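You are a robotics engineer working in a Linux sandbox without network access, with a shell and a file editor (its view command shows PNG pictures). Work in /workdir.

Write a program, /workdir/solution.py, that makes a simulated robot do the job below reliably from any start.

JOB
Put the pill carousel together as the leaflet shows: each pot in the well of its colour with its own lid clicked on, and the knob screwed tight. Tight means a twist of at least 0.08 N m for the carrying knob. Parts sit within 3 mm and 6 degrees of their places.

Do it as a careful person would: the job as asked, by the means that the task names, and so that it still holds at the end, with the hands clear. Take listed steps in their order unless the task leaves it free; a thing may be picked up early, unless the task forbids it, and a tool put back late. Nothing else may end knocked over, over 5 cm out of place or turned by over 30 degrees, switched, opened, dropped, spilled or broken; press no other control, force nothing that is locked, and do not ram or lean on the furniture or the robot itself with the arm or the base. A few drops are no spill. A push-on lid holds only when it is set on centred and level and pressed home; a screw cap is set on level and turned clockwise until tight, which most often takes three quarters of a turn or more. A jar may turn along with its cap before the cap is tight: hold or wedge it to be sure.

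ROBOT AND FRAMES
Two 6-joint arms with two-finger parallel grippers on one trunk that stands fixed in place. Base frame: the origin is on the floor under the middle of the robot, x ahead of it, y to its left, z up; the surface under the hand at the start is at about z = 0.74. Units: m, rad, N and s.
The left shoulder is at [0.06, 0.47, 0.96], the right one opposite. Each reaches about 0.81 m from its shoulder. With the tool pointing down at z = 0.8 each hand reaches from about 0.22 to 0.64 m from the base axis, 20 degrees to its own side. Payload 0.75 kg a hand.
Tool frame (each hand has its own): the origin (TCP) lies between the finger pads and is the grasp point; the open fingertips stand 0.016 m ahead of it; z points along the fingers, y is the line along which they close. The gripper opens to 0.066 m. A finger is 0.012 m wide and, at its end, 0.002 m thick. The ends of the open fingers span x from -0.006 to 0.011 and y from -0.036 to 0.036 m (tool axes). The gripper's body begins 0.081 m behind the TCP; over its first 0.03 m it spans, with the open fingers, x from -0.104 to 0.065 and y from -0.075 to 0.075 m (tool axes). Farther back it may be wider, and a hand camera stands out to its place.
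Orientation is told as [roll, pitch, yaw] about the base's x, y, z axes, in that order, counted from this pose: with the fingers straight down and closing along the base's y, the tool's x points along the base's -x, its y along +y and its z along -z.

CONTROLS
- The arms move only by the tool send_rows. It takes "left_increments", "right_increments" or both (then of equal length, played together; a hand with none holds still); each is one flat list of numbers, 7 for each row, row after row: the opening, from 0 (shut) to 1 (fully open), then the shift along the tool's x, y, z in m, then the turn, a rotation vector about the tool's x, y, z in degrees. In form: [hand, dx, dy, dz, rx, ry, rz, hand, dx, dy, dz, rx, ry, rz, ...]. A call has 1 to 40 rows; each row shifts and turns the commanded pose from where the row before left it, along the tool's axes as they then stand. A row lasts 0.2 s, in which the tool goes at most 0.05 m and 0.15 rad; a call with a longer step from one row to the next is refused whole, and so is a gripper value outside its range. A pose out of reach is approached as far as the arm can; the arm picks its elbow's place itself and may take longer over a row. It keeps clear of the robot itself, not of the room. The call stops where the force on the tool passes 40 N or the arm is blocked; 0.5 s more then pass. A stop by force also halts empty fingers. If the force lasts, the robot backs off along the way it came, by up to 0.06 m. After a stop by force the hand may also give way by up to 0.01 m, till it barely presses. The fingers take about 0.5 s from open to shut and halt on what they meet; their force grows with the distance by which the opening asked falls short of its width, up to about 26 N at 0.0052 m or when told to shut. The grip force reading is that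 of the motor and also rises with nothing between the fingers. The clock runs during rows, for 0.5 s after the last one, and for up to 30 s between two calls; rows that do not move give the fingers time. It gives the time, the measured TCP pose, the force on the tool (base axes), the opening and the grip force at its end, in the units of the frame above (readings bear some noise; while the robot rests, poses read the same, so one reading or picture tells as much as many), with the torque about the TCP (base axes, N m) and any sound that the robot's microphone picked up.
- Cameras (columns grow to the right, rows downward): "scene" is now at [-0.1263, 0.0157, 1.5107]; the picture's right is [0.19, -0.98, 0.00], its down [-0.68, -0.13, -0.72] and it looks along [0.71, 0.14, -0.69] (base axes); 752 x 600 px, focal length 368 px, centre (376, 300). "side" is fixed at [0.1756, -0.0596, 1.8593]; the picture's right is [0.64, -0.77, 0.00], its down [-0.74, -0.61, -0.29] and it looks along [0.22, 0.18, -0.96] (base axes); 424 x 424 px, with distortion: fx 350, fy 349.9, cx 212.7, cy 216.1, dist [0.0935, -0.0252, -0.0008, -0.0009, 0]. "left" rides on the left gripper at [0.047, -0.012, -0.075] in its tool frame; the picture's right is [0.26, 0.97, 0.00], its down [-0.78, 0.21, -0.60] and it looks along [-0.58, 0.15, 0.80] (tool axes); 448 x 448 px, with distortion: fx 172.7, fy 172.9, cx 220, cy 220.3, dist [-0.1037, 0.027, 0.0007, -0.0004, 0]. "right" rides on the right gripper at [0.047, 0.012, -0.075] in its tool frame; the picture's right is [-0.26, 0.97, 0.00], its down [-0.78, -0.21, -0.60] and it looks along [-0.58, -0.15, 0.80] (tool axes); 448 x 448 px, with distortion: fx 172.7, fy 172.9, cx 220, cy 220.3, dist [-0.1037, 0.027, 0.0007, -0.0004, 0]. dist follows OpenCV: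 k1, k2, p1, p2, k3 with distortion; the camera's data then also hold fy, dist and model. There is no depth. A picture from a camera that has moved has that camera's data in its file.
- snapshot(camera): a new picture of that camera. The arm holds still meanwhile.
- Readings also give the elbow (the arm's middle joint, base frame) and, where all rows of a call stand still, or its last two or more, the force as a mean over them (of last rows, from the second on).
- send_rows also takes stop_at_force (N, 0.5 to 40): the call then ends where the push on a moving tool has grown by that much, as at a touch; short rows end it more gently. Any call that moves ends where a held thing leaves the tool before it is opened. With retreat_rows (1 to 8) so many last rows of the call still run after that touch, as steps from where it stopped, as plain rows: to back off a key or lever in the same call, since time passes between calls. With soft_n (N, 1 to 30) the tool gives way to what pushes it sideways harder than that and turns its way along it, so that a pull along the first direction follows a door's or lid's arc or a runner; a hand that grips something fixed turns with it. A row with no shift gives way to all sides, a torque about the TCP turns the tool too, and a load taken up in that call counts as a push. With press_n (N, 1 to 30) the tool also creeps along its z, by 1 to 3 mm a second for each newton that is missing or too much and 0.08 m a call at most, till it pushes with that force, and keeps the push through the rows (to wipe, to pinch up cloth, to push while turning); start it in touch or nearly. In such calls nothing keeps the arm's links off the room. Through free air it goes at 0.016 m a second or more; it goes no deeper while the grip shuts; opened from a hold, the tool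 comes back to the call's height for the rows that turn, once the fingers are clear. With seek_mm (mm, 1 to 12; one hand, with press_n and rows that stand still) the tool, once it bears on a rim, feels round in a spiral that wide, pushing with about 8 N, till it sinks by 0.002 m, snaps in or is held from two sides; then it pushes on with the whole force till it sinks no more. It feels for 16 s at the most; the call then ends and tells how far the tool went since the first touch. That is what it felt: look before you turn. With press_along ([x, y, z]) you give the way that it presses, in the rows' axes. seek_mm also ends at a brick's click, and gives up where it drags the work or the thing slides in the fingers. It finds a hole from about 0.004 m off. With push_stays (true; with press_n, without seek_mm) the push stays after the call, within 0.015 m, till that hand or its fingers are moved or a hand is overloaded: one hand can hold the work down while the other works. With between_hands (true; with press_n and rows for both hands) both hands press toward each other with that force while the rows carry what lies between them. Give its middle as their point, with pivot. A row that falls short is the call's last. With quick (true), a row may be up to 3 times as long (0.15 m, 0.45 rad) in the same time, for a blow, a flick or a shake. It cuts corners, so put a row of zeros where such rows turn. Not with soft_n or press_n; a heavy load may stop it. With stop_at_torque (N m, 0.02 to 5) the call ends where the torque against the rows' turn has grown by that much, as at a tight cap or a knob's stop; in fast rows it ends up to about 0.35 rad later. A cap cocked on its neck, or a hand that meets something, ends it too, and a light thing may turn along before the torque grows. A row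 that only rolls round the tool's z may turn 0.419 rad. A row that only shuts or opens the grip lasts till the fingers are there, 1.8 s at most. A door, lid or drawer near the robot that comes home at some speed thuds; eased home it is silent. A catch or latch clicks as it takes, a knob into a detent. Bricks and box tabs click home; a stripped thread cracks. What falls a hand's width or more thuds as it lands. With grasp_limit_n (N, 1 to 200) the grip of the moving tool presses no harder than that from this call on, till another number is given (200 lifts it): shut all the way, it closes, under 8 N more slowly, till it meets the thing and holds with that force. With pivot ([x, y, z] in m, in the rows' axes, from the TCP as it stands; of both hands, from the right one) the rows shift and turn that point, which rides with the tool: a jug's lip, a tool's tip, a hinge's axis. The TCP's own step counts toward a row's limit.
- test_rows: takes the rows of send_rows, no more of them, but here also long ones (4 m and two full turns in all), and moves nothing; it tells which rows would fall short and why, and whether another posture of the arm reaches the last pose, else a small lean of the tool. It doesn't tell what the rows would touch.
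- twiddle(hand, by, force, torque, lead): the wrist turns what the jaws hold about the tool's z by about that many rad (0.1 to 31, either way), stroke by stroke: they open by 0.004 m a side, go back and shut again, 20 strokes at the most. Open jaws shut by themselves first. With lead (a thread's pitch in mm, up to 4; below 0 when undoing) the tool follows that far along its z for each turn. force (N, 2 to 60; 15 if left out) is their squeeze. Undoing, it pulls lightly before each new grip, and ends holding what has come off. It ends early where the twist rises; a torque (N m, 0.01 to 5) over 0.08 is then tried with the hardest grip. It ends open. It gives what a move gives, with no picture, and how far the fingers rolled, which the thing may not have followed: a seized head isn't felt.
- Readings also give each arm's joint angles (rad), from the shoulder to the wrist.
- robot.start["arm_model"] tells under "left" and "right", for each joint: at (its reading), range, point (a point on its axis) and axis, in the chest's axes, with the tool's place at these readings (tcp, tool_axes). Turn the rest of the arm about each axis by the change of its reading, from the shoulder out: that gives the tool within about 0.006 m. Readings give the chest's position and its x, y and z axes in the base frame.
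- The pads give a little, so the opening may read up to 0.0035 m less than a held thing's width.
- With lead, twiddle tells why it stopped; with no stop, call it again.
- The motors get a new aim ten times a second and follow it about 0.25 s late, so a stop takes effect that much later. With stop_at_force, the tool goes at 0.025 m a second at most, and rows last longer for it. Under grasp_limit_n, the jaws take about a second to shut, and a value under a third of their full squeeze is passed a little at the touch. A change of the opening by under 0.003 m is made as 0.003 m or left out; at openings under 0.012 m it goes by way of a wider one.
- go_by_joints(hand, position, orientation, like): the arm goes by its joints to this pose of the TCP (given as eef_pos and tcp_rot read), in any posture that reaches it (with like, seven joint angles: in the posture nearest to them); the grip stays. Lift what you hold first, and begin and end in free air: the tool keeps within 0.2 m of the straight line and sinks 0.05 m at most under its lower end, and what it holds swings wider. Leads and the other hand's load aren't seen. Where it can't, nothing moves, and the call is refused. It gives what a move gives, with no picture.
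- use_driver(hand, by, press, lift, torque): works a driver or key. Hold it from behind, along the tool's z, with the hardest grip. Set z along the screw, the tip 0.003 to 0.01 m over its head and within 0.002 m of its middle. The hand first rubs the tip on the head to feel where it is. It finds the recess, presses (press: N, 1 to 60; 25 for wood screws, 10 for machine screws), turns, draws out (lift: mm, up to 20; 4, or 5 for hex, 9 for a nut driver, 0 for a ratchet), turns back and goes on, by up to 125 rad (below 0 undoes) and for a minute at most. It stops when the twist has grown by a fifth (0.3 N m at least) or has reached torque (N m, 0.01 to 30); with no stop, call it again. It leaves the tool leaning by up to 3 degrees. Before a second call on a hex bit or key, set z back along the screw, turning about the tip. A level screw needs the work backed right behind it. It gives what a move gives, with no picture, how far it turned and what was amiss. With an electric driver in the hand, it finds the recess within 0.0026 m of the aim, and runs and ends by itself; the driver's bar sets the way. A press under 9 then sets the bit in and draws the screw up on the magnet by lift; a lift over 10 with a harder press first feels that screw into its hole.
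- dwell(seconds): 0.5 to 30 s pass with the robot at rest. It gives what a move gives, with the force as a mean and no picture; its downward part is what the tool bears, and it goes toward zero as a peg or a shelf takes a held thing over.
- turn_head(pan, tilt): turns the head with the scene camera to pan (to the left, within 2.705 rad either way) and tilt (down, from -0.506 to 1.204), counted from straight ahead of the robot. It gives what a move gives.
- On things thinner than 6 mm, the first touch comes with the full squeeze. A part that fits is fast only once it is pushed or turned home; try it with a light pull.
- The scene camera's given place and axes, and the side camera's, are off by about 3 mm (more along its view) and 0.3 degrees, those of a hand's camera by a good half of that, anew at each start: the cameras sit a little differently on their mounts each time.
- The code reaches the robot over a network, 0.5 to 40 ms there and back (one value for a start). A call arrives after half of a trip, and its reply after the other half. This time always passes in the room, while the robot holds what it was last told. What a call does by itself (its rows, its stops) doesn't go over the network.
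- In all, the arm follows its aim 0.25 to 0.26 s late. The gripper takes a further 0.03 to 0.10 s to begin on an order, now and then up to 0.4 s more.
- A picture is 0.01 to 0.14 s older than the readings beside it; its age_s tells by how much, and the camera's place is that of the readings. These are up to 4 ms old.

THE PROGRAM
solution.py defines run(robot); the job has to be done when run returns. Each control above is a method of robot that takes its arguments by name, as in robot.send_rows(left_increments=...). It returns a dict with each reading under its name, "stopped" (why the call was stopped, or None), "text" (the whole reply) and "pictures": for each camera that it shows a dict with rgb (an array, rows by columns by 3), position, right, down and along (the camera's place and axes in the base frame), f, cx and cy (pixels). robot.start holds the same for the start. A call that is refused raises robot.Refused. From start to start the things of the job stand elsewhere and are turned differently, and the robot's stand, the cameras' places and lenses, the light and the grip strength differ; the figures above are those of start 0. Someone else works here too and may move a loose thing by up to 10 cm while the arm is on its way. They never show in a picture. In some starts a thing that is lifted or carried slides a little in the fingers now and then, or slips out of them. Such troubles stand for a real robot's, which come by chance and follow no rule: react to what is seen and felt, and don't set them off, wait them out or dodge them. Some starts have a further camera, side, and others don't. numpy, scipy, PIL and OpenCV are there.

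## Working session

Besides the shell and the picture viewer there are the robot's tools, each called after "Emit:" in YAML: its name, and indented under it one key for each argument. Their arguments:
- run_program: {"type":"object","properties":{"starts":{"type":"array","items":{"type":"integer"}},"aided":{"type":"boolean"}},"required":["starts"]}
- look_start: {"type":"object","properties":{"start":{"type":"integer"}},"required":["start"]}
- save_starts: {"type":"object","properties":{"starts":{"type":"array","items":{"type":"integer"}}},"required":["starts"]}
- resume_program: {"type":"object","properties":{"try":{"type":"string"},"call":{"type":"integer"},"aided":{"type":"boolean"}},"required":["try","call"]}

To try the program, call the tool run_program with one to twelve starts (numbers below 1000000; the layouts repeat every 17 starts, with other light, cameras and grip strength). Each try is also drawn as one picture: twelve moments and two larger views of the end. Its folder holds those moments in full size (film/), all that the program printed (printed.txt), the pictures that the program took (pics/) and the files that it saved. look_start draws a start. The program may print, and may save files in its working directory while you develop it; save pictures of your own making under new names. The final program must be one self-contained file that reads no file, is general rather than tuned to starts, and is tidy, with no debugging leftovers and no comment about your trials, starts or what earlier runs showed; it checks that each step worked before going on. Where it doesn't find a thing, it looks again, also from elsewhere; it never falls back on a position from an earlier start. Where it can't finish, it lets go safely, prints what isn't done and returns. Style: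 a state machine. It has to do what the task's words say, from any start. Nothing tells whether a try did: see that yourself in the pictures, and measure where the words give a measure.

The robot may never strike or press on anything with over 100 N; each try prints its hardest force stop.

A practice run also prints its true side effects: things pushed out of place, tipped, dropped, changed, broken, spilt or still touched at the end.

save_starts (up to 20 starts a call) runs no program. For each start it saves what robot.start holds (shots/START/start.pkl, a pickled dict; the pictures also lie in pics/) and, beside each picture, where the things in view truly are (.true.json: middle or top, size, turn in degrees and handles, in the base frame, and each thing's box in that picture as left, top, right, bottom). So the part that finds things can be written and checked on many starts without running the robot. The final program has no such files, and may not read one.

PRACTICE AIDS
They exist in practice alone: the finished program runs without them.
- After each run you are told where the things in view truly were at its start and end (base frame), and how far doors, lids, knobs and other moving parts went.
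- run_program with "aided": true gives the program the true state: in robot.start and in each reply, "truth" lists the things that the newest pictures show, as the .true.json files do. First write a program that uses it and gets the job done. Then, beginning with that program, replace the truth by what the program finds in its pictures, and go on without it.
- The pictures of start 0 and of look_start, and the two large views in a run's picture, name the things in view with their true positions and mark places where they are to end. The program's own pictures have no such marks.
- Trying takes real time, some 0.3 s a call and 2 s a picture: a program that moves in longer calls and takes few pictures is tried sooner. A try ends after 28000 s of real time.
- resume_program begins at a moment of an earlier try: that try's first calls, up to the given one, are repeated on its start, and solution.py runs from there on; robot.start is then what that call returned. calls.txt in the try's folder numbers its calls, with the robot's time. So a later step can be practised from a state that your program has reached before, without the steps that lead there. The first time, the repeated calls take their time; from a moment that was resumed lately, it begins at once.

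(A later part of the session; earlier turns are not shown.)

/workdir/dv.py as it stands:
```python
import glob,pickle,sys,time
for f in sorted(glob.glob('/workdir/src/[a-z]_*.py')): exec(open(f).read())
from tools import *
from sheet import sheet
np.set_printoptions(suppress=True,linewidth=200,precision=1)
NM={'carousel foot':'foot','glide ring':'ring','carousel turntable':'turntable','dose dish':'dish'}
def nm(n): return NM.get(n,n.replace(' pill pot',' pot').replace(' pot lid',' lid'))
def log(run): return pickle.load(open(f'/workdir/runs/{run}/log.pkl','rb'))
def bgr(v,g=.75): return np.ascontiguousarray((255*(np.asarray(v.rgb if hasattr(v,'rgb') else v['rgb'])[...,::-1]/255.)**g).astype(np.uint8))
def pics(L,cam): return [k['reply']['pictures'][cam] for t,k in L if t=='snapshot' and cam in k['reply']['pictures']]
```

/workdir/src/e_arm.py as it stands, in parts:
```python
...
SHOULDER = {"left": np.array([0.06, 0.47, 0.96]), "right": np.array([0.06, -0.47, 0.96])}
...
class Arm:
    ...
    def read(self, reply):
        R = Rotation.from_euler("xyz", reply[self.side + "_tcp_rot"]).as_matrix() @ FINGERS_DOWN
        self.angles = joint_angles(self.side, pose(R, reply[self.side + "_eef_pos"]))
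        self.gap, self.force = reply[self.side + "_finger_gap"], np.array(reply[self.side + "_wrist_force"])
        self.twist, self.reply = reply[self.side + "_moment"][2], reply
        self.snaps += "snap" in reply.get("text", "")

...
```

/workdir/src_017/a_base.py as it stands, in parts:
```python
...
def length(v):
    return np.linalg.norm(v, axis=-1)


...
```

Emit:
run_program:
  starts: [23,33,18,19,24,25,29,34,37,38,40,31]
  aided: true

```text
start 23: the program ran to its end; ended at 902 s after 571 calls; force stops 0; side effects: none; picture: runs/018_start23/film.png
truly, at the start (base frame, m): carousel foot middle [0.507, 0.134, 0.806], turned 89.0 degrees; glide ring middle [0.345, 0.146, 0.744], turned -81.0 degrees; carousel turntable middle [0.505, 0.364, 0.754], turned 11.0 degrees; red pill pot middle [0.563, -0.014, 0.757], turned 155.0 degrees; orange pill pot middle [0.635, -0.132, 0.757], turned 170.0 degrees; yellow pill pot middle [0.533, -0.252, 0.757], turned 51.0 degrees; green pill pot middle [0.617, -0.27, 0.757], turned 40.0 degrees; blue pill pot middle [0.455, -0.427, 0.757], turned -105.0 degrees; purple pill pot middle [0.311, -0.185, 0.757], turned 123.0 degrees; pink pill pot middle [0.563, -0.177, 0.757], turned -16.0 degrees; long column middle [0.328, 0.058, 0.76], turned -18.0 degrees; dose dish middle [0.305, 0.253, 0.747], turned -126.0 degrees; short column middle [0.299, 0.375, 0.746], turned 100.0 degrees; red pot lid middle [0.621, -0.411, 0.746], turned -21.0 degrees; orange pot lid middle [0.328, -0.294, 0.746], turned -177.0 degrees; yellow pot lid middle [0.397, -0.002, 0.746], turned -116.0 degrees
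truly, at the end (base frame, m): carousel foot middle [0.453, 0.124, 0.805], turned 81.0 degrees; glide ring middle [0.454, 0.124, 0.76], turned -96.0 degrees; carousel turntable middle [0.454, 0.124, 0.778], turned -175.0 degrees; red pill pot middle [0.447, 0.19, 0.786], turned 28.0 degrees; orange pill pot middle [0.501, 0.169, 0.786], turned 3.0 degrees; yellow pill pot middle [0.519, 0.114, 0.786], turned -168.0 degrees; green pill pot middle [0.488, 0.066, 0.786], turned 155.0 degrees; blue pill pot middle [0.43, 0.062, 0.786], turned -55.0 degrees; purple pill pot middle [0.391, 0.104, 0.786], turned 64.0 degrees; pink pill pot middle [0.398, 0.16, 0.786], turned -83.0 degrees; long column middle [0.454, 0.124, 0.812], turned -33.0 degrees; dose dish middle [0.453, 0.124, 0.839], turned -129.0 degrees; short column middle [0.453, 0.124, 0.852], turned 77.0 degrees; red pot lid middle [0.447, 0.19, 0.801], turned -113.0 degrees; orange pot lid middle [0.501, 0.169, 0.801], turned 38.0 degrees; yellow pot lid middle [0.519, 0.114, 0.801], turned -6.0 degrees
Setback: the green lid is not where it was
The carousel is put together.

start 33: the program ran to its end; ended at 865 s after 502 calls; force stops 0; side effects: none; picture: runs/018_start33/film.png
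truly, at the start (base frame, m): carousel foot middle [0.426, 0.014, 0.806], turned -90.0 degrees; glide ring middle [0.295, 0.162, 0.744], turned -67.0 degrees; carousel turntable middle [0.485, 0.37, 0.754], turned 2.0 degrees; red pill pot middle [0.582, 0.057, 0.757], turned 4.0 degrees; orange pill pot middle [0.716, -0.276, 0.757], turned 30.0 degrees; yellow pill pot middle [0.426, -0.365, 0.757], turned 176.0 degrees; green pill pot middle [0.454, -0.247, 0.757], turned 11.0 degrees; blue pill pot middle [0.557, -0.185, 0.757], turned 150.0 degrees; purple pill pot middle [0.333, -0.333, 0.757], turned -30.0 degrees; pink pill pot middle [0.489, -0.447, 0.757], turned 144.0 degrees; long column middle [0.49, 0.134, 0.76], turned -175.0 degrees; dose dish middle [0.331, 0.496, 0.747], turned 103.0 degrees; short column middle [0.421, 0.145, 0.746], turned 152.0 degrees; red pot lid middle [0.4, -0.494, 0.746], turned -104.0 degrees; orange pot lid middle [0.353, -0.153, 0.746], turned 111.0 degrees; yellow pot lid middle [0.465, -0.151, 0.746], turned 123.0 degrees
truly, at the end (base frame, m): carousel foot middle [0.397, 0.034, 0.805], turned -96.0 degrees; glide ring middle [0.397, 0.035, 0.76], turned -130.0 degrees; carousel turntable middle [0.397, 0.035, 0.778], turned -174.0 degrees; red pill pot middle [0.39, 0.1, 0.786], turned -31.0 degrees; orange pill pot middle [0.445, 0.081, 0.786], turned -139.0 degrees; yellow pill pot middle [0.463, 0.027, 0.786], turned -27.0 degrees; green pill pot middle [0.432, -0.021, 0.786], turned 100.0 degrees; blue pill pot middle [0.375, -0.027, 0.786], turned -178.0 degrees; purple pill pot middle [0.334, 0.014, 0.786], turned -48.0 degrees; pink pill pot middle [0.342, 0.071, 0.786], turned 109.0 degrees; long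 column middle [0.397, 0.035, 0.812], turned -150.0 degrees; dose dish middle [0.397, 0.034, 0.839], turned 40.0 degrees; short column middle [0.397, 0.035, 0.852], turned -170.0 degrees; red pot lid middle [0.39, 0.1, 0.801], turned 148.0 degrees; orange pot lid middle [0.445, 0.081, 0.801], turned -109.0 degrees; yellow pot lid middle [0.463, 0.027, 0.801], turned -97.0 degrees
Setback: something keeps the hand from the orange pot
The carousel is put together.

start 18: the program ran to its end; ended at 875 s after 520 calls; force stops 0; side effects: none; picture: runs/018_start18/film.png
truly, at the start (base frame, m): carousel foot middle [0.531, 0.031, 0.806], turned 19.0 degrees; glide ring middle [0.319, 0.056, 0.744], turned 123.0 degrees; carousel turntable middle [0.518, 0.302, 0.754], turned 19.0 degrees; red pill pot middle [0.55, -0.172, 0.757], turned -87.0 degrees; orange pill pot middle [0.622, -0.188, 0.757], turned 5.0 degrees; yellow pill pot middle [0.333, -0.421, 0.757], turned 102.0 degrees; green pill pot middle [0.343, -0.06, 0.757], turned 58.0 degrees; blue pill pot middle [0.652, -0.332, 0.757], turned -30.0 degrees; purple pill pot middle [0.573, -0.373, 0.757], turned -67.0 degrees; pink pill pot middle [0.489, -0.239, 0.757], turned 47.0 degrees; long column middle [0.344, 0.145, 0.76], turned -91.0 degrees; dose dish middle [0.298, 0.228, 0.747], turned -86.0 degrees; short column middle [0.331, 0.411, 0.746], turned -78.0 degrees; red pot lid middle [0.309, -0.283, 0.746], turned -82.0 degrees; orange pot lid middle [0.411, -0.272, 0.746], turned -65.0 degrees; yellow pot lid middle [0.325, -0.161, 0.746], turned 67.0 degrees
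truly, at the end (base frame, m): carousel foot middle [0.455, 0.09, 0.805], turned 12.0 degrees; glide ring middle [0.456, 0.09, 0.76], turned 120.0 degrees; carousel turntable middle [0.455, 0.09, 0.778], turned -179.0 degrees; red pill pot middle [0.453, 0.156, 0.786], turned 150.0 degrees; orange pill pot middle [0.506, 0.132, 0.786], turned -140.0 degrees; yellow pill pot middle [0.52, 0.077, 0.786], turned -59.0 degrees; green pill pot middle [0.485, 0.03, 0.786], turned -120.0 degrees; blue pill pot middle [0.428, 0.029, 0.786], turned 31.0 degrees; purple pill pot middle [0.391, 0.073, 0.786], turned -40.0 degrees; pink pill pot middle [0.402, 0.13, 0.786], turned -8.0 degrees; long column middle [0.455, 0.089, 0.812], turned -99.0 degrees; dose dish middle [0.456, 0.089, 0.839], turned -95.0 degrees; short column middle [0.456, 0.089, 0.852], turned -113.0 degrees; red pot lid middle [0.453, 0.156, 0.801], turned 120.0 degrees; orange pot lid middle [0.506, 0.132, 0.801], turned 90.0 degrees; yellow pot lid middle [0.52, 0.077, 0.801], turned -140.0 degrees
Setback: the purple pot is not where it was
The carousel is put together.

start 19: the program ran to its end; ended at 847 s after 494 calls; force stops 0; side effects: none; picture: runs/018_start19/film.png
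truly, at the start (base frame, m): carousel foot middle [0.512, -0.037, 0.806], turned 180.0 degrees; glide ring middle [0.42, 0.099, 0.744], turned 5.0 degrees; carousel turntable middle [0.532, 0.261, 0.754], turned -91.0 degrees; red pill pot middle [0.491, -0.222, 0.757], turned -14.0 degrees; orange pill pot middle [0.664, -0.186, 0.757], turned 102.0 degrees; yellow pill pot middle [0.661, -0.397, 0.757], turned -132.0 degrees; green pill pot middle [0.455, -0.512, 0.757], turned -145.0 degrees; blue pill pot middle [0.611, -0.464, 0.757], turned 88.0 degrees; purple pill pot middle [0.357, -0.431, 0.757], turned 145.0 degrees; pink pill pot middle [0.56, -0.165, 0.757], turned 17.0 degrees; long column middle [0.548, 0.081, 0.76], turned 151.0 degrees; dose dish middle [0.343, 0.239, 0.747], turned -108.0 degrees; short column middle [0.467, 0.415, 0.746], turned 80.0 degrees; red pot lid middle [0.31, -0.251, 0.746], turned -67.0 degrees; orange pot lid middle [0.644, -0.285, 0.746], turned 27.0 degrees; yellow pot lid middle [0.381, -0.097, 0.746], turned 5.0 degrees
truly, at the end (base frame, m): carousel foot middle [0.396, 0.036, 0.805], turned -177.0 degrees; glide ring middle [0.397, 0.036, 0.76], turned -49.0 degrees; carousel turntable middle [0.396, 0.036, 0.778], turned -180.0 degrees; red pill pot middle [0.395, 0.102, 0.786], turned -133.0 degrees; orange pill pot middle [0.448, 0.078, 0.786], turned -42.0 degrees; yellow pill pot middle [0.461, 0.021, 0.786], turned 20.0 degrees; green pill pot middle [0.426, -0.024, 0.786], turned -22.0 degrees; blue pill pot middle [0.368, -0.024, 0.786], turned 152.0 degrees; purple pill pot middle [0.332, 0.021, 0.786], turned 141.0 degrees; pink pill pot middle [0.344, 0.077, 0.786], turned -52.0 degrees;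 long column middle [0.396, 0.036, 0.812], turned 120.0 degrees; dose dish middle [0.396, 0.036, 0.839], turned -128.0 degrees; short column middle [0.396, 0.036, 0.852], turned 28.0 degrees; red pot lid middle [0.395, 0.102, 0.801], turned 138.0 degrees; orange pot lid middle [0.448, 0.078, 0.801], turned -112.0 degrees; yellow pot lid middle [0.461, 0.021, 0.801], turned 97.0 degrees
The carousel is put together.

start 24: the program ran to its end; ended at 776 s after 470 calls; force stops 0; side effects: none; picture: runs/018_start24/film.png
truly, at the start (base frame, m): carousel foot middle [0.44, 0.035, 0.806], turned -179.0 degrees; glide ring middle [0.471, 0.204, 0.744], turned -146.0 degrees; carousel turntable middle [0.433, 0.373, 0.754], turned -1.0 degrees; red pill pot middle [0.597, -0.011, 0.757], turned -84.0 degrees; orange pill pot middle [0.471, -0.104, 0.757], turned -57.0 degrees; yellow pill pot middle [0.393, -0.492, 0.757], turned 3.0 degrees; green pill pot middle [0.398, -0.231, 0.757], turned 101.0 degrees; blue pill pot middle [0.42, -0.397, 0.757], turned -175.0 degrees; purple pill pot middle [0.415, -0.328, 0.757], turned -92.0 degrees; pink pill pot middle [0.569, -0.085, 0.757], turned -54.0 degrees; long column middle [0.302, -0.071, 0.76], turned 148.0 degrees; dose dish middle [0.576, 0.163, 0.747], turned 62.0 degrees; short column middle [0.295, 0.345, 0.746], turned -162.0 degrees; red pot lid middle [0.262, -0.297, 0.746], turned 180.0 degrees; orange pot lid middle [0.386, -0.114, 0.746], turned -100.0 degrees; yellow pot lid middle [0.26, 0.162, 0.746], turned 12.0 degrees
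truly, at the end (base frame, m): carousel foot middle [0.437, 0.047, 0.805], turned 171.0 degrees; glide ring middle [0.437, 0.047, 0.76], turned 169.0 degrees; carousel turntable middle [0.437, 0.047, 0.778], turned 177.0 degrees; red pill pot middle [0.44, 0.113, 0.786], turned 147.0 degrees; orange pill pot middle [0.491, 0.085, 0.786], turned 110.0 degrees; yellow pill pot middle [0.5, 0.029, 0.786], turned 173.0 degrees; green pill pot middle [0.462, -0.015, 0.786], turned -176.0 degrees; blue pill pot middle [0.404, -0.011, 0.786], turned -115.0 degrees; purple pill pot middle [0.371, 0.036, 0.786], turned -139.0 degrees; pink pill pot middle [0.388, 0.091, 0.786], turned -129.0 degrees; long column middle [0.437, 0.047, 0.812], turned 157.0 degrees; dose dish middle [0.437, 0.047, 0.839], turned 34.0 degrees; short column middle [0.437, 0.047, 0.852], turned 178.0 degrees; red pot lid middle [0.44, 0.113, 0.801], turned -11.0 degrees; orange pot lid middle [0.491, 0.085, 0.801], turned 49.0 degrees; yellow pot lid middle [0.5, 0.029, 0.801], turned -55.0 degrees
The carousel is put together.

start 25: the program ran to its end; ended at 1048 s after 652 calls; force stops 0; side effects: none; picture: runs/018_start25/film.png
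truly, at the start (base frame, m): carousel foot middle [0.54, -0.03, 0.806], turned -90.0 degrees; glide ring middle [0.398, 0.124, 0.744], turned -26.0 degrees; carousel turntable middle [0.563, 0.319, 0.754], turned 23.0 degrees; red pill pot middle [0.547, 0.137, 0.757], turned 161.0 degrees; orange pill pot middle [0.435, -0.526, 0.757], turned -175.0 degrees; yellow pill pot middle [0.595, -0.343, 0.757], turned -95.0 degrees; green pill pot middle [0.513, -0.35, 0.757], turned -77.0 degrees; blue pill pot middle [0.661, -0.094, 0.757], turned 96.0 degrees; purple pill pot middle [0.712, -0.354, 0.757], turned 22.0 degrees; pink pill pot middle [0.679, -0.275, 0.757], turned 113.0 degrees; long column middle [0.408, 0.002, 0.76], turned -109.0 degrees; dose dish middle [0.362, 0.211, 0.747], turned 176.0 degrees; short column middle [0.404, 0.34, 0.746], turned -12.0 degrees; red pot lid middle [0.723, -0.434, 0.746], turned -136.0 degrees; orange pot lid middle [0.471, -0.453, 0.746], turned -177.0 degrees; yellow pot lid middle [0.391, -0.247, 0.746], turned -86.0 degrees
truly, at the end (base frame, m): carousel foot middle [0.436, 0.073, 0.805], turned -77.0 degrees; glide ring middle [0.436, 0.074, 0.76], turned -30.0 degrees; carousel turntable middle [0.436, 0.073, 0.778], turned -171.0 degrees; red pill pot middle [0.425, 0.139, 0.786], turned 63.0 degrees; orange pill pot middle [0.48, 0.122, 0.786], turned 62.0 degrees; yellow pill pot middle [0.502, 0.069, 0.786], turned 69.0 degrees; green pill pot middle [0.475, 0.019, 0.786], turned 21.0 degrees; blue pill pot middle [0.417, 0.01, 0.786], turned 162.0 degrees; purple pill pot middle [0.374, 0.049, 0.786], turned 30.0 degrees; pink pill pot middle [0.378, 0.106, 0.786], turned 66.0 degrees; long column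 middle [0.174, 0.037, 0.058], turned -75.0 degrees; dose dish middle [0.362, 0.211, 0.747], turned 176.0 degrees; short column middle [0.404, 0.34, 0.746], turned -12.0 degrees; red pot lid middle [0.425, 0.139, 0.801], turned 139.0 degrees; orange pot lid middle [0.48, 0.122, 0.801], turned 14.0 degrees; yellow pot lid middle [0.502, 0.069, 0.801], turned 24.0 degrees
Setback: the green pot is not where it was
Setback: the long column is not where it was
Setback: not found: long column
Setback: the long column is not where it was
Setback: not found: long column
Setback: the long column is not where it was
Setback: not found: long column
Setback: not found: long column
Setback: the long column is not where it was
Setback: not found: long column
Not done: long column, dish, short column, knob

start 29: the program ran to its end; ended at 890 s after 523 calls; force stops 0; side effects: none; picture: runs/018_start29/film.png
truly, at the start (base frame, m): carousel foot middle [0.524, -0.028, 0.806], turned -177.0 degrees; glide ring middle [0.328, 0.083, 0.744], turned -61.0 degrees; carousel turntable middle [0.492, 0.176, 0.754], turned -3.0 degrees; red pill pot middle [0.353, -0.067, 0.757], turned -24.0 degrees; orange pill pot middle [0.389, -0.329, 0.757], turned 34.0 degrees; yellow pill pot middle [0.726, -0.333, 0.757], turned -180.0 degrees; green pill pot middle [0.409, -0.51, 0.757], turned 157.0 degrees; blue pill pot middle [0.566, -0.378, 0.757], turned 180.0 degrees; purple pill pot middle [0.401, -0.188, 0.757], turned -169.0 degrees; pink pill pot middle [0.556, -0.3, 0.757], turned -100.0 degrees; long column middle [0.347, 0.287, 0.76], turned -75.0 degrees; dose dish middle [0.527, 0.399, 0.747], turned 116.0 degrees; short column middle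 [0.294, 0.312, 0.746], turned 1.0 degrees; red pot lid middle [0.484, -0.214, 0.746], turned 38.0 degrees; orange pot lid middle [0.308, -0.354, 0.746], turned 154.0 degrees; yellow pot lid middle [0.295, -0.269, 0.746], turned 13.0 degrees
truly, at the end (base frame, m): carousel foot middle [0.351, 0.005, 0.805], turned 179.0 degrees; glide ring middle [0.352, 0.005, 0.76], turned -108.0 degrees; carousel turntable middle [0.352, 0.005, 0.778], turned 173.0 degrees; red pill pot middle [0.36, 0.071, 0.786], turned -169.0 degrees; orange pill pot middle [0.409, 0.039, 0.786], turned -135.0 degrees; yellow pill pot middle [0.415, -0.018, 0.786], turned -25.0 degrees; green pill pot middle [0.374, -0.058, 0.786], turned -87.0 degrees; blue pill pot middle [0.315, -0.051, 0.786], turned -135.0 degrees; purple pill pot middle [0.285, -0.002, 0.786], turned 155.0 degrees; pink pill pot middle [0.305, 0.053, 0.786], turned -147.0 degrees; long column middle [0.352, 0.005, 0.812], turned -115.0 degrees; dose dish middle [0.352, 0.005, 0.839], turned 52.0 degrees; short column middle [0.352, 0.005, 0.852], turned -40.0 degrees; red pot lid middle [0.36, 0.071, 0.801], turned -104.0 degrees; orange pot lid middle [0.409, 0.039, 0.801], turned -55.0 degrees; yellow pot lid middle [0.415, -0.018, 0.801], turned 98.0 degrees
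Setback: the left arm: stopped in row 4 (left hand): the held thing left the tool; the commanded pose is now the measured one
The carousel is put together.

start 34: the program ran to its end; ended at 956 s after 547 calls; force stops 0; side effects: none; picture: runs/018_start34/film.png
truly, at the start (base frame, m): carousel foot middle [0.572, 0.168, 0.806], turned -93.0 degrees; glide ring middle [0.313, 0.178, 0.744], turned -175.0 degrees; carousel turntable middle [0.529, 0.464, 0.754], turned 25.0 degrees; red pill pot middle [0.611, 0.034, 0.757], turned -143.0 degrees; orange pill pot middle [0.636, -0.197, 0.757], turned 158.0 degrees; yellow pill pot middle [0.548, -0.336, 0.757], turned 40.0 degrees; green pill pot middle [0.467, -0.173, 0.757], turned 159.0 degrees; blue pill pot middle [0.55, -0.103, 0.757], turned -104.0 degrees; purple pill pot middle [0.504, -0.268, 0.757], turned 89.0 degrees; pink pill pot middle [0.388, -0.155, 0.757], turned -149.0 degrees; long column middle [0.419, 0.118, 0.76], turned -154.0 degrees; dose dish middle [0.301, 0.355, 0.747], turned 174.0 degrees; short column middle [0.362, 0.442, 0.746], turned -116.0 degrees; red pot lid middle [0.296, -0.177, 0.746], turned -99.0 degrees; orange pot lid middle [0.431, 0.206, 0.746], turned 116.0 degrees; yellow pot lid middle [0.471, -0.073, 0.746], turned -162.0 degrees
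truly, at the end (base frame, m): carousel foot middle [0.416, 0.102, 0.805], turned -111.0 degrees; glide ring middle [0.416, 0.103, 0.76], turned -180.0 degrees; carousel turntable middle [0.416, 0.103, 0.778], turned -175.0 degrees; red pill pot middle [0.41, 0.168, 0.786], turned 131.0 degrees; orange pill pot middle [0.464, 0.148, 0.786], turned -2.0 degrees; yellow pill pot middle [0.482, 0.094, 0.786], turned -169.0 degrees; green pill pot middle [0.45, 0.046, 0.786], turned -101.0 degrees; blue pill pot middle [0.393, 0.04, 0.786], turned -68.0 degrees; purple pill pot middle [0.353, 0.082, 0.786], turned 83.0 degrees; pink pill pot middle [0.361, 0.14, 0.786], turned 137.0 degrees; long column middle [0.416, 0.103, 0.812], turned -158.0 degrees; dose dish middle [0.415, 0.102, 0.839], turned 150.0 degrees; short column middle [0.415, 0.102, 0.852], turned -159.0 degrees; red pot lid middle [0.41, 0.168, 0.801], turned 92.0 degrees; orange pot lid middle [0.464, 0.148, 0.801], turned -1.0 degrees; yellow pot lid middle [0.482, 0.094, 0.801], turned -32.0 degrees
Setback: the orange lid is not where it was
The carousel is put together.

start 37: the program ran to its end; ended at 869 s after 514 calls; force stops 0; side effects: none; picture: runs/018_start37/film.png
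truly, at the start (base frame, m): carousel foot middle [0.491, -0.095, 0.806], turned -91.0 degrees; glide ring middle [0.36, 0.035, 0.744], turned 176.0 degrees; carousel turntable middle [0.543, 0.2, 0.754], turned 113.0 degrees; red pill pot middle [0.631, -0.09, 0.757], turned -173.0 degrees; orange pill pot middle [0.443, -0.361, 0.757], turned 173.0 degrees; yellow pill pot middle [0.402, -0.29, 0.757], turned -83.0 degrees; green pill pot middle [0.523, -0.403, 0.757], turned 100.0 degrees; blue pill pot middle [0.521, -0.219, 0.757], turned 17.0 degrees; purple pill pot middle [0.599, -0.228, 0.757], turned -98.0 degrees; pink pill pot middle [0.482, -0.541, 0.757], turned -94.0 degrees; long column middle [0.362, -0.093, 0.76], turned -67.0 degrees; dose dish middle [0.368, 0.124, 0.747], turned -90.0 degrees; short column middle [0.279, 0.34, 0.746], turned 12.0 degrees; red pot lid middle [0.371, -0.544, 0.746], turned -172.0 degrees; orange pot lid middle [0.404, -0.438, 0.746], turned -172.0 degrees; yellow pot lid middle [0.289, -0.188, 0.746], turned 104.0 degrees
truly, at the end (base frame, m): carousel foot middle [0.389, 0.053, 0.805], turned -98.0 degrees; glide ring middle [0.389, 0.053, 0.76], turned 120.0 degrees; carousel turntable middle [0.389, 0.053, 0.778], turned 167.0 degrees; red pill pot middle [0.403, 0.118, 0.786], turned 49.0 degrees; orange pill pot middle [0.448, 0.082, 0.786], turned 7.0 degrees; yellow pill pot middle [0.448, 0.024, 0.786], turned 45.0 degrees; green pill pot middle [0.404, -0.011, 0.786], turned -162.0 degrees; blue pill pot middle [0.348, 0.001, 0.786], turned 40.0 degrees; purple pill pot middle [0.323, 0.053, 0.786], turned -129.0 degrees; pink pill pot middle [0.347, 0.105, 0.786], turned -129.0 degrees; long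 column middle [0.388, 0.053, 0.812], turned -82.0 degrees; dose dish middle [0.388, 0.053, 0.839], turned -118.0 degrees; red pot lid middle [0.403, 0.118, 0.801], turned 124.0 degrees; orange pot lid middle [0.448, 0.082, 0.801], turned 2.0 degrees; yellow pot lid middle [0.448, 0.024, 0.801], turned 173.0 degrees; green pot lid middle [0.404, -0.011, 0.801], turned -70.0 degrees
The carousel is put together.

start 38: the program ran to its end; ended at 894 s after 520 calls; force stops 0; side effects: none; picture: runs/018_start38/film.png
truly, at the start (base frame, m): carousel foot middle [0.436, 0.04, 0.806], turned -97.0 degrees; glide ring middle [0.575, -0.016, 0.744], turned -162.0 degrees; carousel turntable middle [0.494, 0.267, 0.754], turned -177.0 degrees; red pill pot middle [0.492, -0.22, 0.757], turned -5.0 degrees; orange pill pot middle [0.443, -0.13, 0.757], turned 34.0 degrees; yellow pill pot middle [0.651, -0.251, 0.757], turned -89.0 degrees; green pill pot middle [0.365, -0.524, 0.757], turned 67.0 degrees; blue pill pot middle [0.541, -0.344, 0.757], turned -102.0 degrees; purple pill pot middle [0.373, -0.228, 0.757], turned -93.0 degrees; pink pill pot middle [0.543, -0.101, 0.757], turned 86.0 degrees; long column middle [0.231, 0.078, 0.76], turned -40.0 degrees; dose dish middle [0.259, 0.195, 0.747], turned -21.0 degrees; short column middle [0.322, 0.303, 0.746], turned 108.0 degrees; red pot lid middle [0.268, -0.362, 0.746], turned 33.0 degrees; orange pot lid middle [0.363, -0.152, 0.746], turned 80.0 degrees; yellow pot lid middle [0.423, -0.317, 0.746], turned -166.0 degrees
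truly, at the end (base frame, m): carousel foot middle [0.427, 0.08, 0.805], turned -101.0 degrees; glide ring middle [0.428, 0.08, 0.76], turned 178.0 degrees; carousel turntable middle [0.427, 0.08, 0.778], turned 175.0 degrees; red pill pot middle [0.433, 0.146, 0.786], turned -127.0 degrees; orange pill pot middle [0.482, 0.116, 0.786], turned -151.0 degrees; yellow pill pot middle [0.491, 0.059, 0.786], turned 55.0 degrees; green pill pot middle [0.451, 0.017, 0.786], turned -169.0 degrees; blue pill pot middle [0.394, 0.023, 0.786], turned -54.0 degrees; purple pill pot middle [0.361, 0.071, 0.786], turned -121.0 degrees; pink pill pot middle [0.379, 0.126, 0.786], turned -4.0 degrees; long column middle [0.427, 0.08, 0.812], turned 40.0 degrees; dose dish middle [0.427, 0.08, 0.839], turned -42.0 degrees; short column middle [0.427, 0.08, 0.852], turned 84.0 degrees; red pot lid middle [0.433, 0.146, 0.801], turned -156.0 degrees; orange pot lid middle [0.482, 0.116, 0.801], turned -145.0 degrees; yellow pot lid middle [0.491, 0.059, 0.801], turned 8.0 degrees
Setback: the turntable did not go in
The carousel is put together.

start 40: the program ran to its end; ended at 1471 s after 866 calls; force stops 0; side effects: pcar knob on the floor; picture: runs/018_start40/film.png
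truly, at the start (base frame, m): carousel foot middle [0.507, 0.134, 0.806], turned 89.0 degrees; glide ring middle [0.345, 0.146, 0.744], turned -81.0 degrees; carousel turntable middle [0.505, 0.364, 0.754], turned 11.0 degrees; red pill pot middle [0.563, -0.014, 0.757], turned 155.0 degrees; orange pill pot middle [0.635, -0.132, 0.757], turned 170.0 degrees; yellow pill pot middle [0.533, -0.252, 0.757], turned 51.0 degrees; green pill pot middle [0.617, -0.27, 0.757], turned 40.0 degrees; blue pill pot middle [0.455, -0.427, 0.757], turned -105.0 degrees; purple pill pot middle [0.311, -0.185, 0.757], turned 123.0 degrees; pink pill pot middle [0.563, -0.177, 0.757], turned -16.0 degrees; long column middle [0.328, 0.058, 0.76], turned -18.0 degrees; dose dish middle [0.305, 0.253, 0.747], turned -126.0 degrees; short column middle [0.299, 0.375, 0.746], turned 100.0 degrees; red pot lid middle [0.621, -0.411, 0.746], turned -21.0 degrees; orange pot lid middle [0.328, -0.294, 0.746], turned -177.0 degrees; yellow pot lid middle [0.397, -0.002, 0.746], turned -116.0 degrees
truly, at the end (base frame, m): carousel foot middle [0.474, 0.103, 0.805], turned 85.0 degrees; glide ring middle [0.474, 0.104, 0.76], turned -80.0 degrees; carousel turntable middle [0.474, 0.104, 0.778], turned -174.0 degrees; red pill pot middle [0.466, 0.17, 0.786], turned 29.0 degrees; orange pill pot middle [0.521, 0.15, 0.786], turned -6.0 degrees; yellow pill pot middle [0.541, 0.097, 0.786], turned -154.0 degrees; green pill pot middle [0.51, 0.048, 0.786], turned 154.0 degrees; blue pill pot middle [0.452, 0.041, 0.786], turned -55.0 degrees; purple pill pot middle [0.411, 0.082, 0.786], turned 55.0 degrees; pink pill pot middle [0.418, 0.139, 0.786], turned -82.0 degrees; long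 column middle [0.474, 0.104, 0.812], turned -10.0 degrees; dose dish middle [0.474, 0.104, 0.839], turned -151.0 degrees; short column middle [0.474, 0.103, 0.852], turned 48.0 degrees; red pot lid middle [0.466, 0.17, 0.801], turned -111.0 degrees; orange pot lid middle [0.521, 0.15, 0.801], turned 40.0 degrees; yellow pot lid middle [0.541, 0.097, 0.801], turned 2.0 degrees
Setback: the ring did not go in
Setback: the ring did not go in
Setback: the turntable did not go in
Setback: the long column did not go in
Setback: the knob did not go in
Setback: the knob is not at its place
Setback: not found: knob
Setback: not found: knob
Setback: not found: knob
Setback: not found: knob
Setback: not found: knob
Setback: not found: knob
Setback: not found: knob
Not done: knob

start 31: the program ran to its end; ended at 901 s after 546 calls; force stops 0; side effects: none; picture: runs/018_start31/film.png
truly, at the start (base frame, m): carousel foot middle [0.571, 0.075, 0.806], turned 102.0 degrees; glide ring middle [0.405, 0.087, 0.744], turned -10.0 degrees; carousel turntable middle [0.529, 0.333, 0.754], turned 12.0 degrees; red pill pot middle [0.499, -0.078, 0.757], turned 14.0 degrees; orange pill pot middle [0.445, -0.4, 0.757], turned -138.0 degrees; yellow pill pot middle [0.549, -0.4, 0.757], turned 93.0 degrees; green pill pot middle [0.549, -0.169, 0.757], turned 90.0 degrees; blue pill pot middle [0.622, -0.158, 0.757], turned 111.0 degrees; purple pill pot middle [0.685, -0.236, 0.757], turned -72.0 degrees; pink pill pot middle [0.462, -0.486, 0.757], turned -60.0 degrees; long column middle [0.308, 0.137, 0.76], turned -62.0 degrees; dose dish middle [0.342, 0.331, 0.747], turned -73.0 degrees; short column middle [0.286, 0.438, 0.746], turned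 -164.0 degrees; red pot lid middle [0.315, -0.232, 0.746], turned -41.0 degrees; orange pot lid middle [0.475, -0.217, 0.746], turned -80.0 degrees; yellow pot lid middle [0.393, -0.148, 0.746], turned -62.0 degrees
truly, at the end (base frame, m): carousel foot middle [0.449, 0.112, 0.805], turned 67.0 degrees; glide ring middle [0.449, 0.112, 0.76], turned -88.0 degrees; carousel turntable middle [0.45, 0.112, 0.778], turned 161.0 degrees; red pill pot middle [0.471, 0.174, 0.786], turned -135.0 degrees; orange pill pot middle [0.512, 0.134, 0.786], turned 72.0 degrees; yellow pill pot middle [0.506, 0.076, 0.786], turned -118.0 degrees; green pill pot middle [0.458, 0.046, 0.786], turned 165.0 degrees; blue pill pot middle [0.403, 0.065, 0.786], turned 130.0 degrees; purple pill pot middle [0.384, 0.119, 0.786], turned -97.0 degrees; pink pill pot middle [0.414, 0.167, 0.786], turned -132.0 degrees; long column middle [0.449, 0.112, 0.812], turned -77.0 degrees; dose dish middle [0.449, 0.112, 0.839], turned -117.0 degrees; red pot lid middle [0.471, 0.174, 0.801], turned 132.0 degrees; orange pot lid middle [0.512, 0.134, 0.801], turned 105.0 degrees; yellow pot lid middle [0.506, 0.076, 0.801], turned 69.0 degrees; green pot lid middle [0.458, 0.046, 0.801], turned 8.0 degrees
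Setback: the turntable is not where it was
The carousel is put together.
```

```bash
cd /workdir; cp -r src src_018; grep -n "long column" runs/018_start25/dev.txt | cut -c1-200 | head -30; cat > t37.py <<'E'
exec(open('/workdir/rp.py').read())
import sys
run,name=sys.argv[1:3];last=None
for t,k in log(run):
    if 'reply' in k:
        r=k['reply'];tr=r.get('truth') or [];tr=tr.get('things') if isinstance(tr,dict) else tr
        for x in tr:
            if nm(x['name'])==name and (last is None or length(np.array(x['centre'])-last[0])>.0025 or abs(x['tilt']-last[1])>4):
                last=np.array(x['centre']),x['tilt'];print(r.get('t'),t,x['centre'],x['tilt'],[np.array(r[s+'_eef_pos'])*1e3 for s in SHOULDER if s+'_eef_pos' in r])
E
python3 t37.py 018_start25 "long column" | head -40
```

```text
16:[86.4] === pick long column
18:[88.8] locate long column q 1.00 [ 0.6   0.88  0.02 -0.98  0.58 -0.  ] z 0.7400
20:[93.6] in hand long column q 0.91 [ 0.12  0.29 -0.24] slid q 0.91 [ 0.14  0.25 -0.28 -0.   -0.   -2.96] T[0.408, 0.004, 0.779]/0/-109.0
21:[93.6] === park_part long column
22:[96.2] in hand long column q 0.81 [0. 0. 0.] slid q 0.82 [ 0.3  -0.13 -0.29 -0.   -0.    0.33] T[0.29, 0.025, 0.781]/0/-119.0
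24:[100.8] === plan long column
25:[100.8] STATE 52 long column
26:[100.8] === drag_foot long column
30:[129.0] === plan long column
31:[129.0] STATE 63 long column
386:[671.2] === pick long column
388:[683.7] locate long column q 0.31 [-18.7   13.32   0.14   0.43  -0.9    0.  ] z 0.7401
389:[683.7] !! Setback the long column is not where it was
390:[683.7] === recover long column
391:[686.5] === start long column
392:[688.0] === survey long column
395:[697.4] === search long column
396:[697.4] missing ['long column']
397:[739.2] !! Setback not found: long column
398:[739.2] === recover long column
399:[741.8] === start long column
400:[743.3] === survey long column
403:[750.1] === search long column
404:[750.1] missing ['long column']
405:[766.8] === plan long column
406:[766.8] STATE 459 long column
407:[766.8] === pick long column
409:[770.2] locate long column q 0.23 [-20.38  11.22  -0.1   -0.8   -0.63  -0.  ] z 0.7399
410:[770.2] !! Setback the long column is not where it was
411:[770.2] === recover long column
0.0 start [0.408, 0.002, 0.76] 0 [array([ 279.5,   71.8, 1052.3]), array([ 441.7, -402.4, 1012.1])]
93.6 send_rows [0.408, 0.004, 0.779] 0 [array([408.1,   3.5, 799.2]), array([ 268. , -582. , 1027.1])]
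96.2 send_rows [0.29, 0.025, 0.781] 0 [array([289.8,  24.2, 801.3]), array([ 267.9, -582. , 1027.1])]
97.7 send_rows [0.29, 0.025, 0.761] 0 [array([290.4,  24.1, 781. ]), array([ 267.9, -582. , 1027.1])]
99.0 send_rows [0.284, 0.025, 0.759] 17 [array([290.1,  24.3, 780.6]), array([ 267.9, -581.9, 1027.2])]
100.8 send_rows [0.174, 0.037, 0.058] 90 [array([289.1,  24.2, 839.9]), array([ 267.9, -581.9, 1027.2])]
```

```bash
cd /workdir; grep "=== fit\|hover\|down\|sought\|Setback\|locate foot\|in hand" runs/018_start40/dev.txt | awk '/fit (ring|turntable|long|dish|short|knob)/{f=1} /fit .*(pot|lid)/{f=0} f' | cut -c1-175 | head -90
```

```text
[118.6] === fit ring
[122.6] in hand ring q 0.84 [-0. -0. -0.] slid q 0.83 [-0.54  0.01  0.04 -0.    0.    1.36] T[0.472, 0.103, 0.887]/0/-73.0
[122.6] locate foot q 1.00 [-0.24  0.07 -0.97 -1.53  1.29  0.  ] z 0.7372
[123.8] hover [-0.78  0.34  4.65]
[125.5] down [2.24 0.03 0.34] [-2.3  1.  14. ]
[137.2] sought [ 1.94 10.8   0.45] T[0.479, 0.109, 0.875]/1/-72.0 T[0.473, 0.104, 0.806]/0/85.0
[137.2] !! Setback the ring did not go in
[137.2] === fit ring
[138.8] in hand ring q 0.88 [-0.  0. -0.] slid q 0.88 [-0.27  0.02 -0.24 -0.    0.    1.22] T[0.47, 0.101, 0.889]/1/-72.0
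[138.8] locate foot q 1.00 [ 0.08  0.02 -0.72 -1.59  1.47 -0.  ] z 0.7375
[140.0] hover [-0.84  0.31  2.31]
[141.6] down [ 2.88  0.33 -0.26] [ 3.5 -4.1 14.4]
[154.0] sought [6.19 9.32 0.14] T[0.482, 0.105, 0.875]/2/-71.0 T[0.473, 0.104, 0.806]/0/85.0
[154.0] !! Setback the ring did not go in
[154.0] === fit ring
[155.6] in hand ring q 0.84 [-0.  0. -0.] slid q 0.78 [-0.21 -0.03 -0.32  0.    0.   -0.56] T[0.469, 0.103, 0.883]/2/-72.0
[155.6] locate foot q 1.00 [ 0.46 -0.1  -1.11 -1.28  1.74  0.  ] z 0.7371
[160.3] hover [-0.56  0.43  2.57]
[161.9] down [-0.08  1.91 -6.36] [1.8 0.  3.2]
[168.4] locate foot q 0.98 [-0.07  0.18 -1.16 -1.64  3.89 -0.  ] z 0.7370
[177.8] in hand turntable q 0.71 [ 0.52 -0.07  0.81] slid q 0.72 [ 0.51 -0.06  0.85 -0.    0.01 -1.78] T[0.504, 0.363, 0.771]/0/11.0
[177.8] === fit turntable
[182.9] in hand turntable q 0.67 [-0. -0. -0.] slid q 0.69 [ 0.03 -0.02 -0.14  0.    0.01  0.21] T[0.47, 0.103, 0.896]/1/-16.0
[184.2] hover [-0.79 -0.38  4.06]
[185.9] down [ 2.86 -0.71  0.84] [ 2.2 -3.1 13. ]
[203.4] sought [-3.34 12.33  1.46] T[0.477, 0.114, 0.885]/3/-18.0 T[0.473, 0.104, 0.806]/0/85.0
[203.4] !! Setback the turntable did not go in
[203.4] === fit turntable
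[204.8] in hand turntable q 0.45 [0. 0. 0.] slid q 0.48 [ -0.22   0.24   1.8    0.     0.   -12.4 ] T[0.47, 0.103, 0.897]/3/-17.0
[206.2] hover [-0.91  0.53  4.22]
[207.9] down [ 3.14 -0.22  0.65] [ 2.  -2.5 13.5]
[222.5] sought [  1.33   2.09 -49.34] T[0.473, 0.104, 0.835]/2/-17.0 T[0.473, 0.104, 0.806]/0/85.0
[228.5] locate foot q 0.90 [ 0.35 -0.3   0.26 -1.67  3.16 -9.8 ] z 0.7385
[234.7] locate foot q 0.73 [ 0.39  0.51  1.71 -0.92  1.52 -1.03] z 0.7402
[249.9] locate foot q 0.83 [ 1.42  1.29 -2.28 -2.08  2.64 -3.12] z 0.7379
[266.4] in hand green pot q 0.97 [ 1.61 -0.27 -0.95] slid q 0.96 [  1.59  -0.28  -0.94  -0.     0.   -17.  ] T[0.617, -0.272, 0.776]/1/40.0
[840.9] === fit long column
[846.0] in hand long column q 0.87 [-0. -0. -0.] slid q 0.90 [-0.01 -0.07 -0.08 -0.    0.01  7.17] T[0.467, 0.106, 0.903]/0/-3.0
[846.0] locate foot q 0.75 [ 1.28 -2.38 -0.91 -1.27  2.19 -0.45] z 0.7373
[847.4] hover [-1.06 -0.01  3.57]
[849.1] down [ 3.74 -0.2  -0.47] [ 3.3 -2.6 14.5]
[866.1] sought [-0.26 13.17  0.23] T[0.479, 0.113, 0.892]/2/-4.0 T[0.473, 0.103, 0.805]/0/85.0
[866.1] !! Setback the long column did not go in
[866.1] === fit long column
[867.8] in hand long column q 0.55 [ 0. -0.  0.] slid q 0.65 [-1.23  1.06  1.49  0.    0.    2.22] T[0.471, 0.103, 0.908]/3/-4.0
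[867.8] locate foot q 0.72 [ 0.61  0.36 -0.91 -1.03  1.48 -0.09] z 0.7373
[870.1] hover [-1.29 -0.4   2.26]
[871.6] down [ 1.    0.92 -7.25] [ 1.3 -2.9  3.9]
[877.9] locate foot q 0.73 [ 0.23  0.31 -0.99 -1.26  1.57  3.81] z 0.7372
[887.8] in hand dish q 1.00 [ 1.24 -0.78 -0.01] slid q 1.00 [ 1.22 -0.78  0.01 -0.    0.   -2.75] T[0.306, 0.251, 0.77]/0/-125.0
[887.8] === fit dish
[892.1] in hand dish q 0.84 [-0.  0. -0.] slid q 0.85 [-0.39  0.1   0.19 -0.    0.    1.82] T[0.47, 0.104, 0.893]/0/-125.0
[892.1] locate foot q 0.75 [-0.4  -0.2  -0.77  0.13  2.99 -7.68] z 0.7374
[895.3] hover [-1.72 -0.08  3.25]
[897.0] down [ 0.42  1.66 -9.18] [ 2.  -0.7  4.2]
[901.5] locate foot q 0.70 [ 0.49  0.23 -0.52 -1.81  3.56  8.44] z 0.7377
[911.3] in hand short column q 0.97 [ 1.82 -0.78 -1.19] slid q 1.00 [ 1.93 -0.8  -1.39 -0.   -0.   -0.49] T[0.302, 0.374, 0.768]/1/100.0
[911.3] === fit short column
[916.1] in hand short column q 0.24 [-0.  0. -0.] slid q 0.26 [-0.2  -1.25 -0.7   0.    0.    0.17] T[0.472, 0.103, 0.891]/1/81.0
[916.1] locate foot q 0.71 [-0.92 -0.53 -0.5  -0.78  3.33 -7.81] z 0.7377
[917.4] hover [-0.91  0.12  2.82]
[919.0] down [1.63 0.07 0.07] [-1.3  0.9 12.7]
[933.0] sought [  0.32   2.42 -11.91] T[0.473, 0.104, 0.865]/0/81.0 T[0.473, 0.103, 0.805]/0/85.0
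[936.9] locate foot q 0.74 [ 0.37  0.4  -0.44 -1.64  4.22  7.47] z 0.7378
[944.9] in hand knob q 1.00 [ 0.64 -0.2   0.02] slid q 1.00 [ 0.63 -0.17  0.09 -0.   -0.   -0.04] 
[944.9] === fit knob
[949.2] in hand knob q 0.93 [-0.  0. -0.] slid q 0.88 [ 0.22 -0.33 -0.57 -0.   -0.    0.32] 
[949.2] locate foot q 0.73 [  0.07  -0.52  -0.37  -0.64   1.96 -10.14] z 0.7378
[952.3] hover [-1.05 -0.5   4.64]
[953.8] down [ 0.21 -0.76  0.23] [-3.7  2.1 11.6]
[969.5] sought [ 2.52 -9.96  0.6 ]  T[0.473, 0.103, 0.805]/0/85.0
[969.5] !! Setback the knob did not go in
[969.5] === fit knob
[971.1] in hand knob q 0.97 [-0. -0. -0.] slid q 0.95 [ 0.05 -0.1  -0.32 -0.   -0.    0.34] 
[971.1] locate foot q 0.72 [ 0.2   0.18 -0.48 -0.64  1.7   1.84] z 0.7377
[972.4] hover [-1.17  0.07  4.84]
[974.1] down [ 1.75 -0.16  0.04] [ 5.7 -4.9 14.7]
[987.5] sought [ 1.19  1.66 -3.97]  T[0.473, 0.103, 0.806]/0/85.0
[1016.4] locate foot q 0.72 [ -6.76  14.59  -0.05  -2.62   1.71 -11.13] z 0.7381
[1019.7] locate foot q 0.61 [-1.19 -0.05 -0.63 -2.05  2.41  1.56] z 0.7376
[1019.7] !! Setback the knob is not at its place
[1037.8] locate foot q 0.79 [ 1.8  -0.4  -0.3  -1.78  3.73  0.61] z 0.7379
[1077.8] !! Setback not found: knob
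[1095.8] locate foot q 0.93 [ 0.14  0.81 -0.2  -1.29 -1.65 -6.91] z 0.7380
[1143.5] !! Setback not found: knob
[1160.8] locate foot q 0.92 [ 0.16  0.44 -0.15 -1.41 -1.04 -2.3 ] z 0.7381
[1208.3] !! Setback not found: knob
[1225.6] locate foot q 0.91 [-0.17  0.76 -0.25 -1.57 -1.61 -3.04] z 0.7379
[1273.5] !! Setback not found: knob
[1290.8] locate foot q 0.90 [ 0.35  0.54 -0.23 -0.87 -1.71 -2.22] z 0.7380
```

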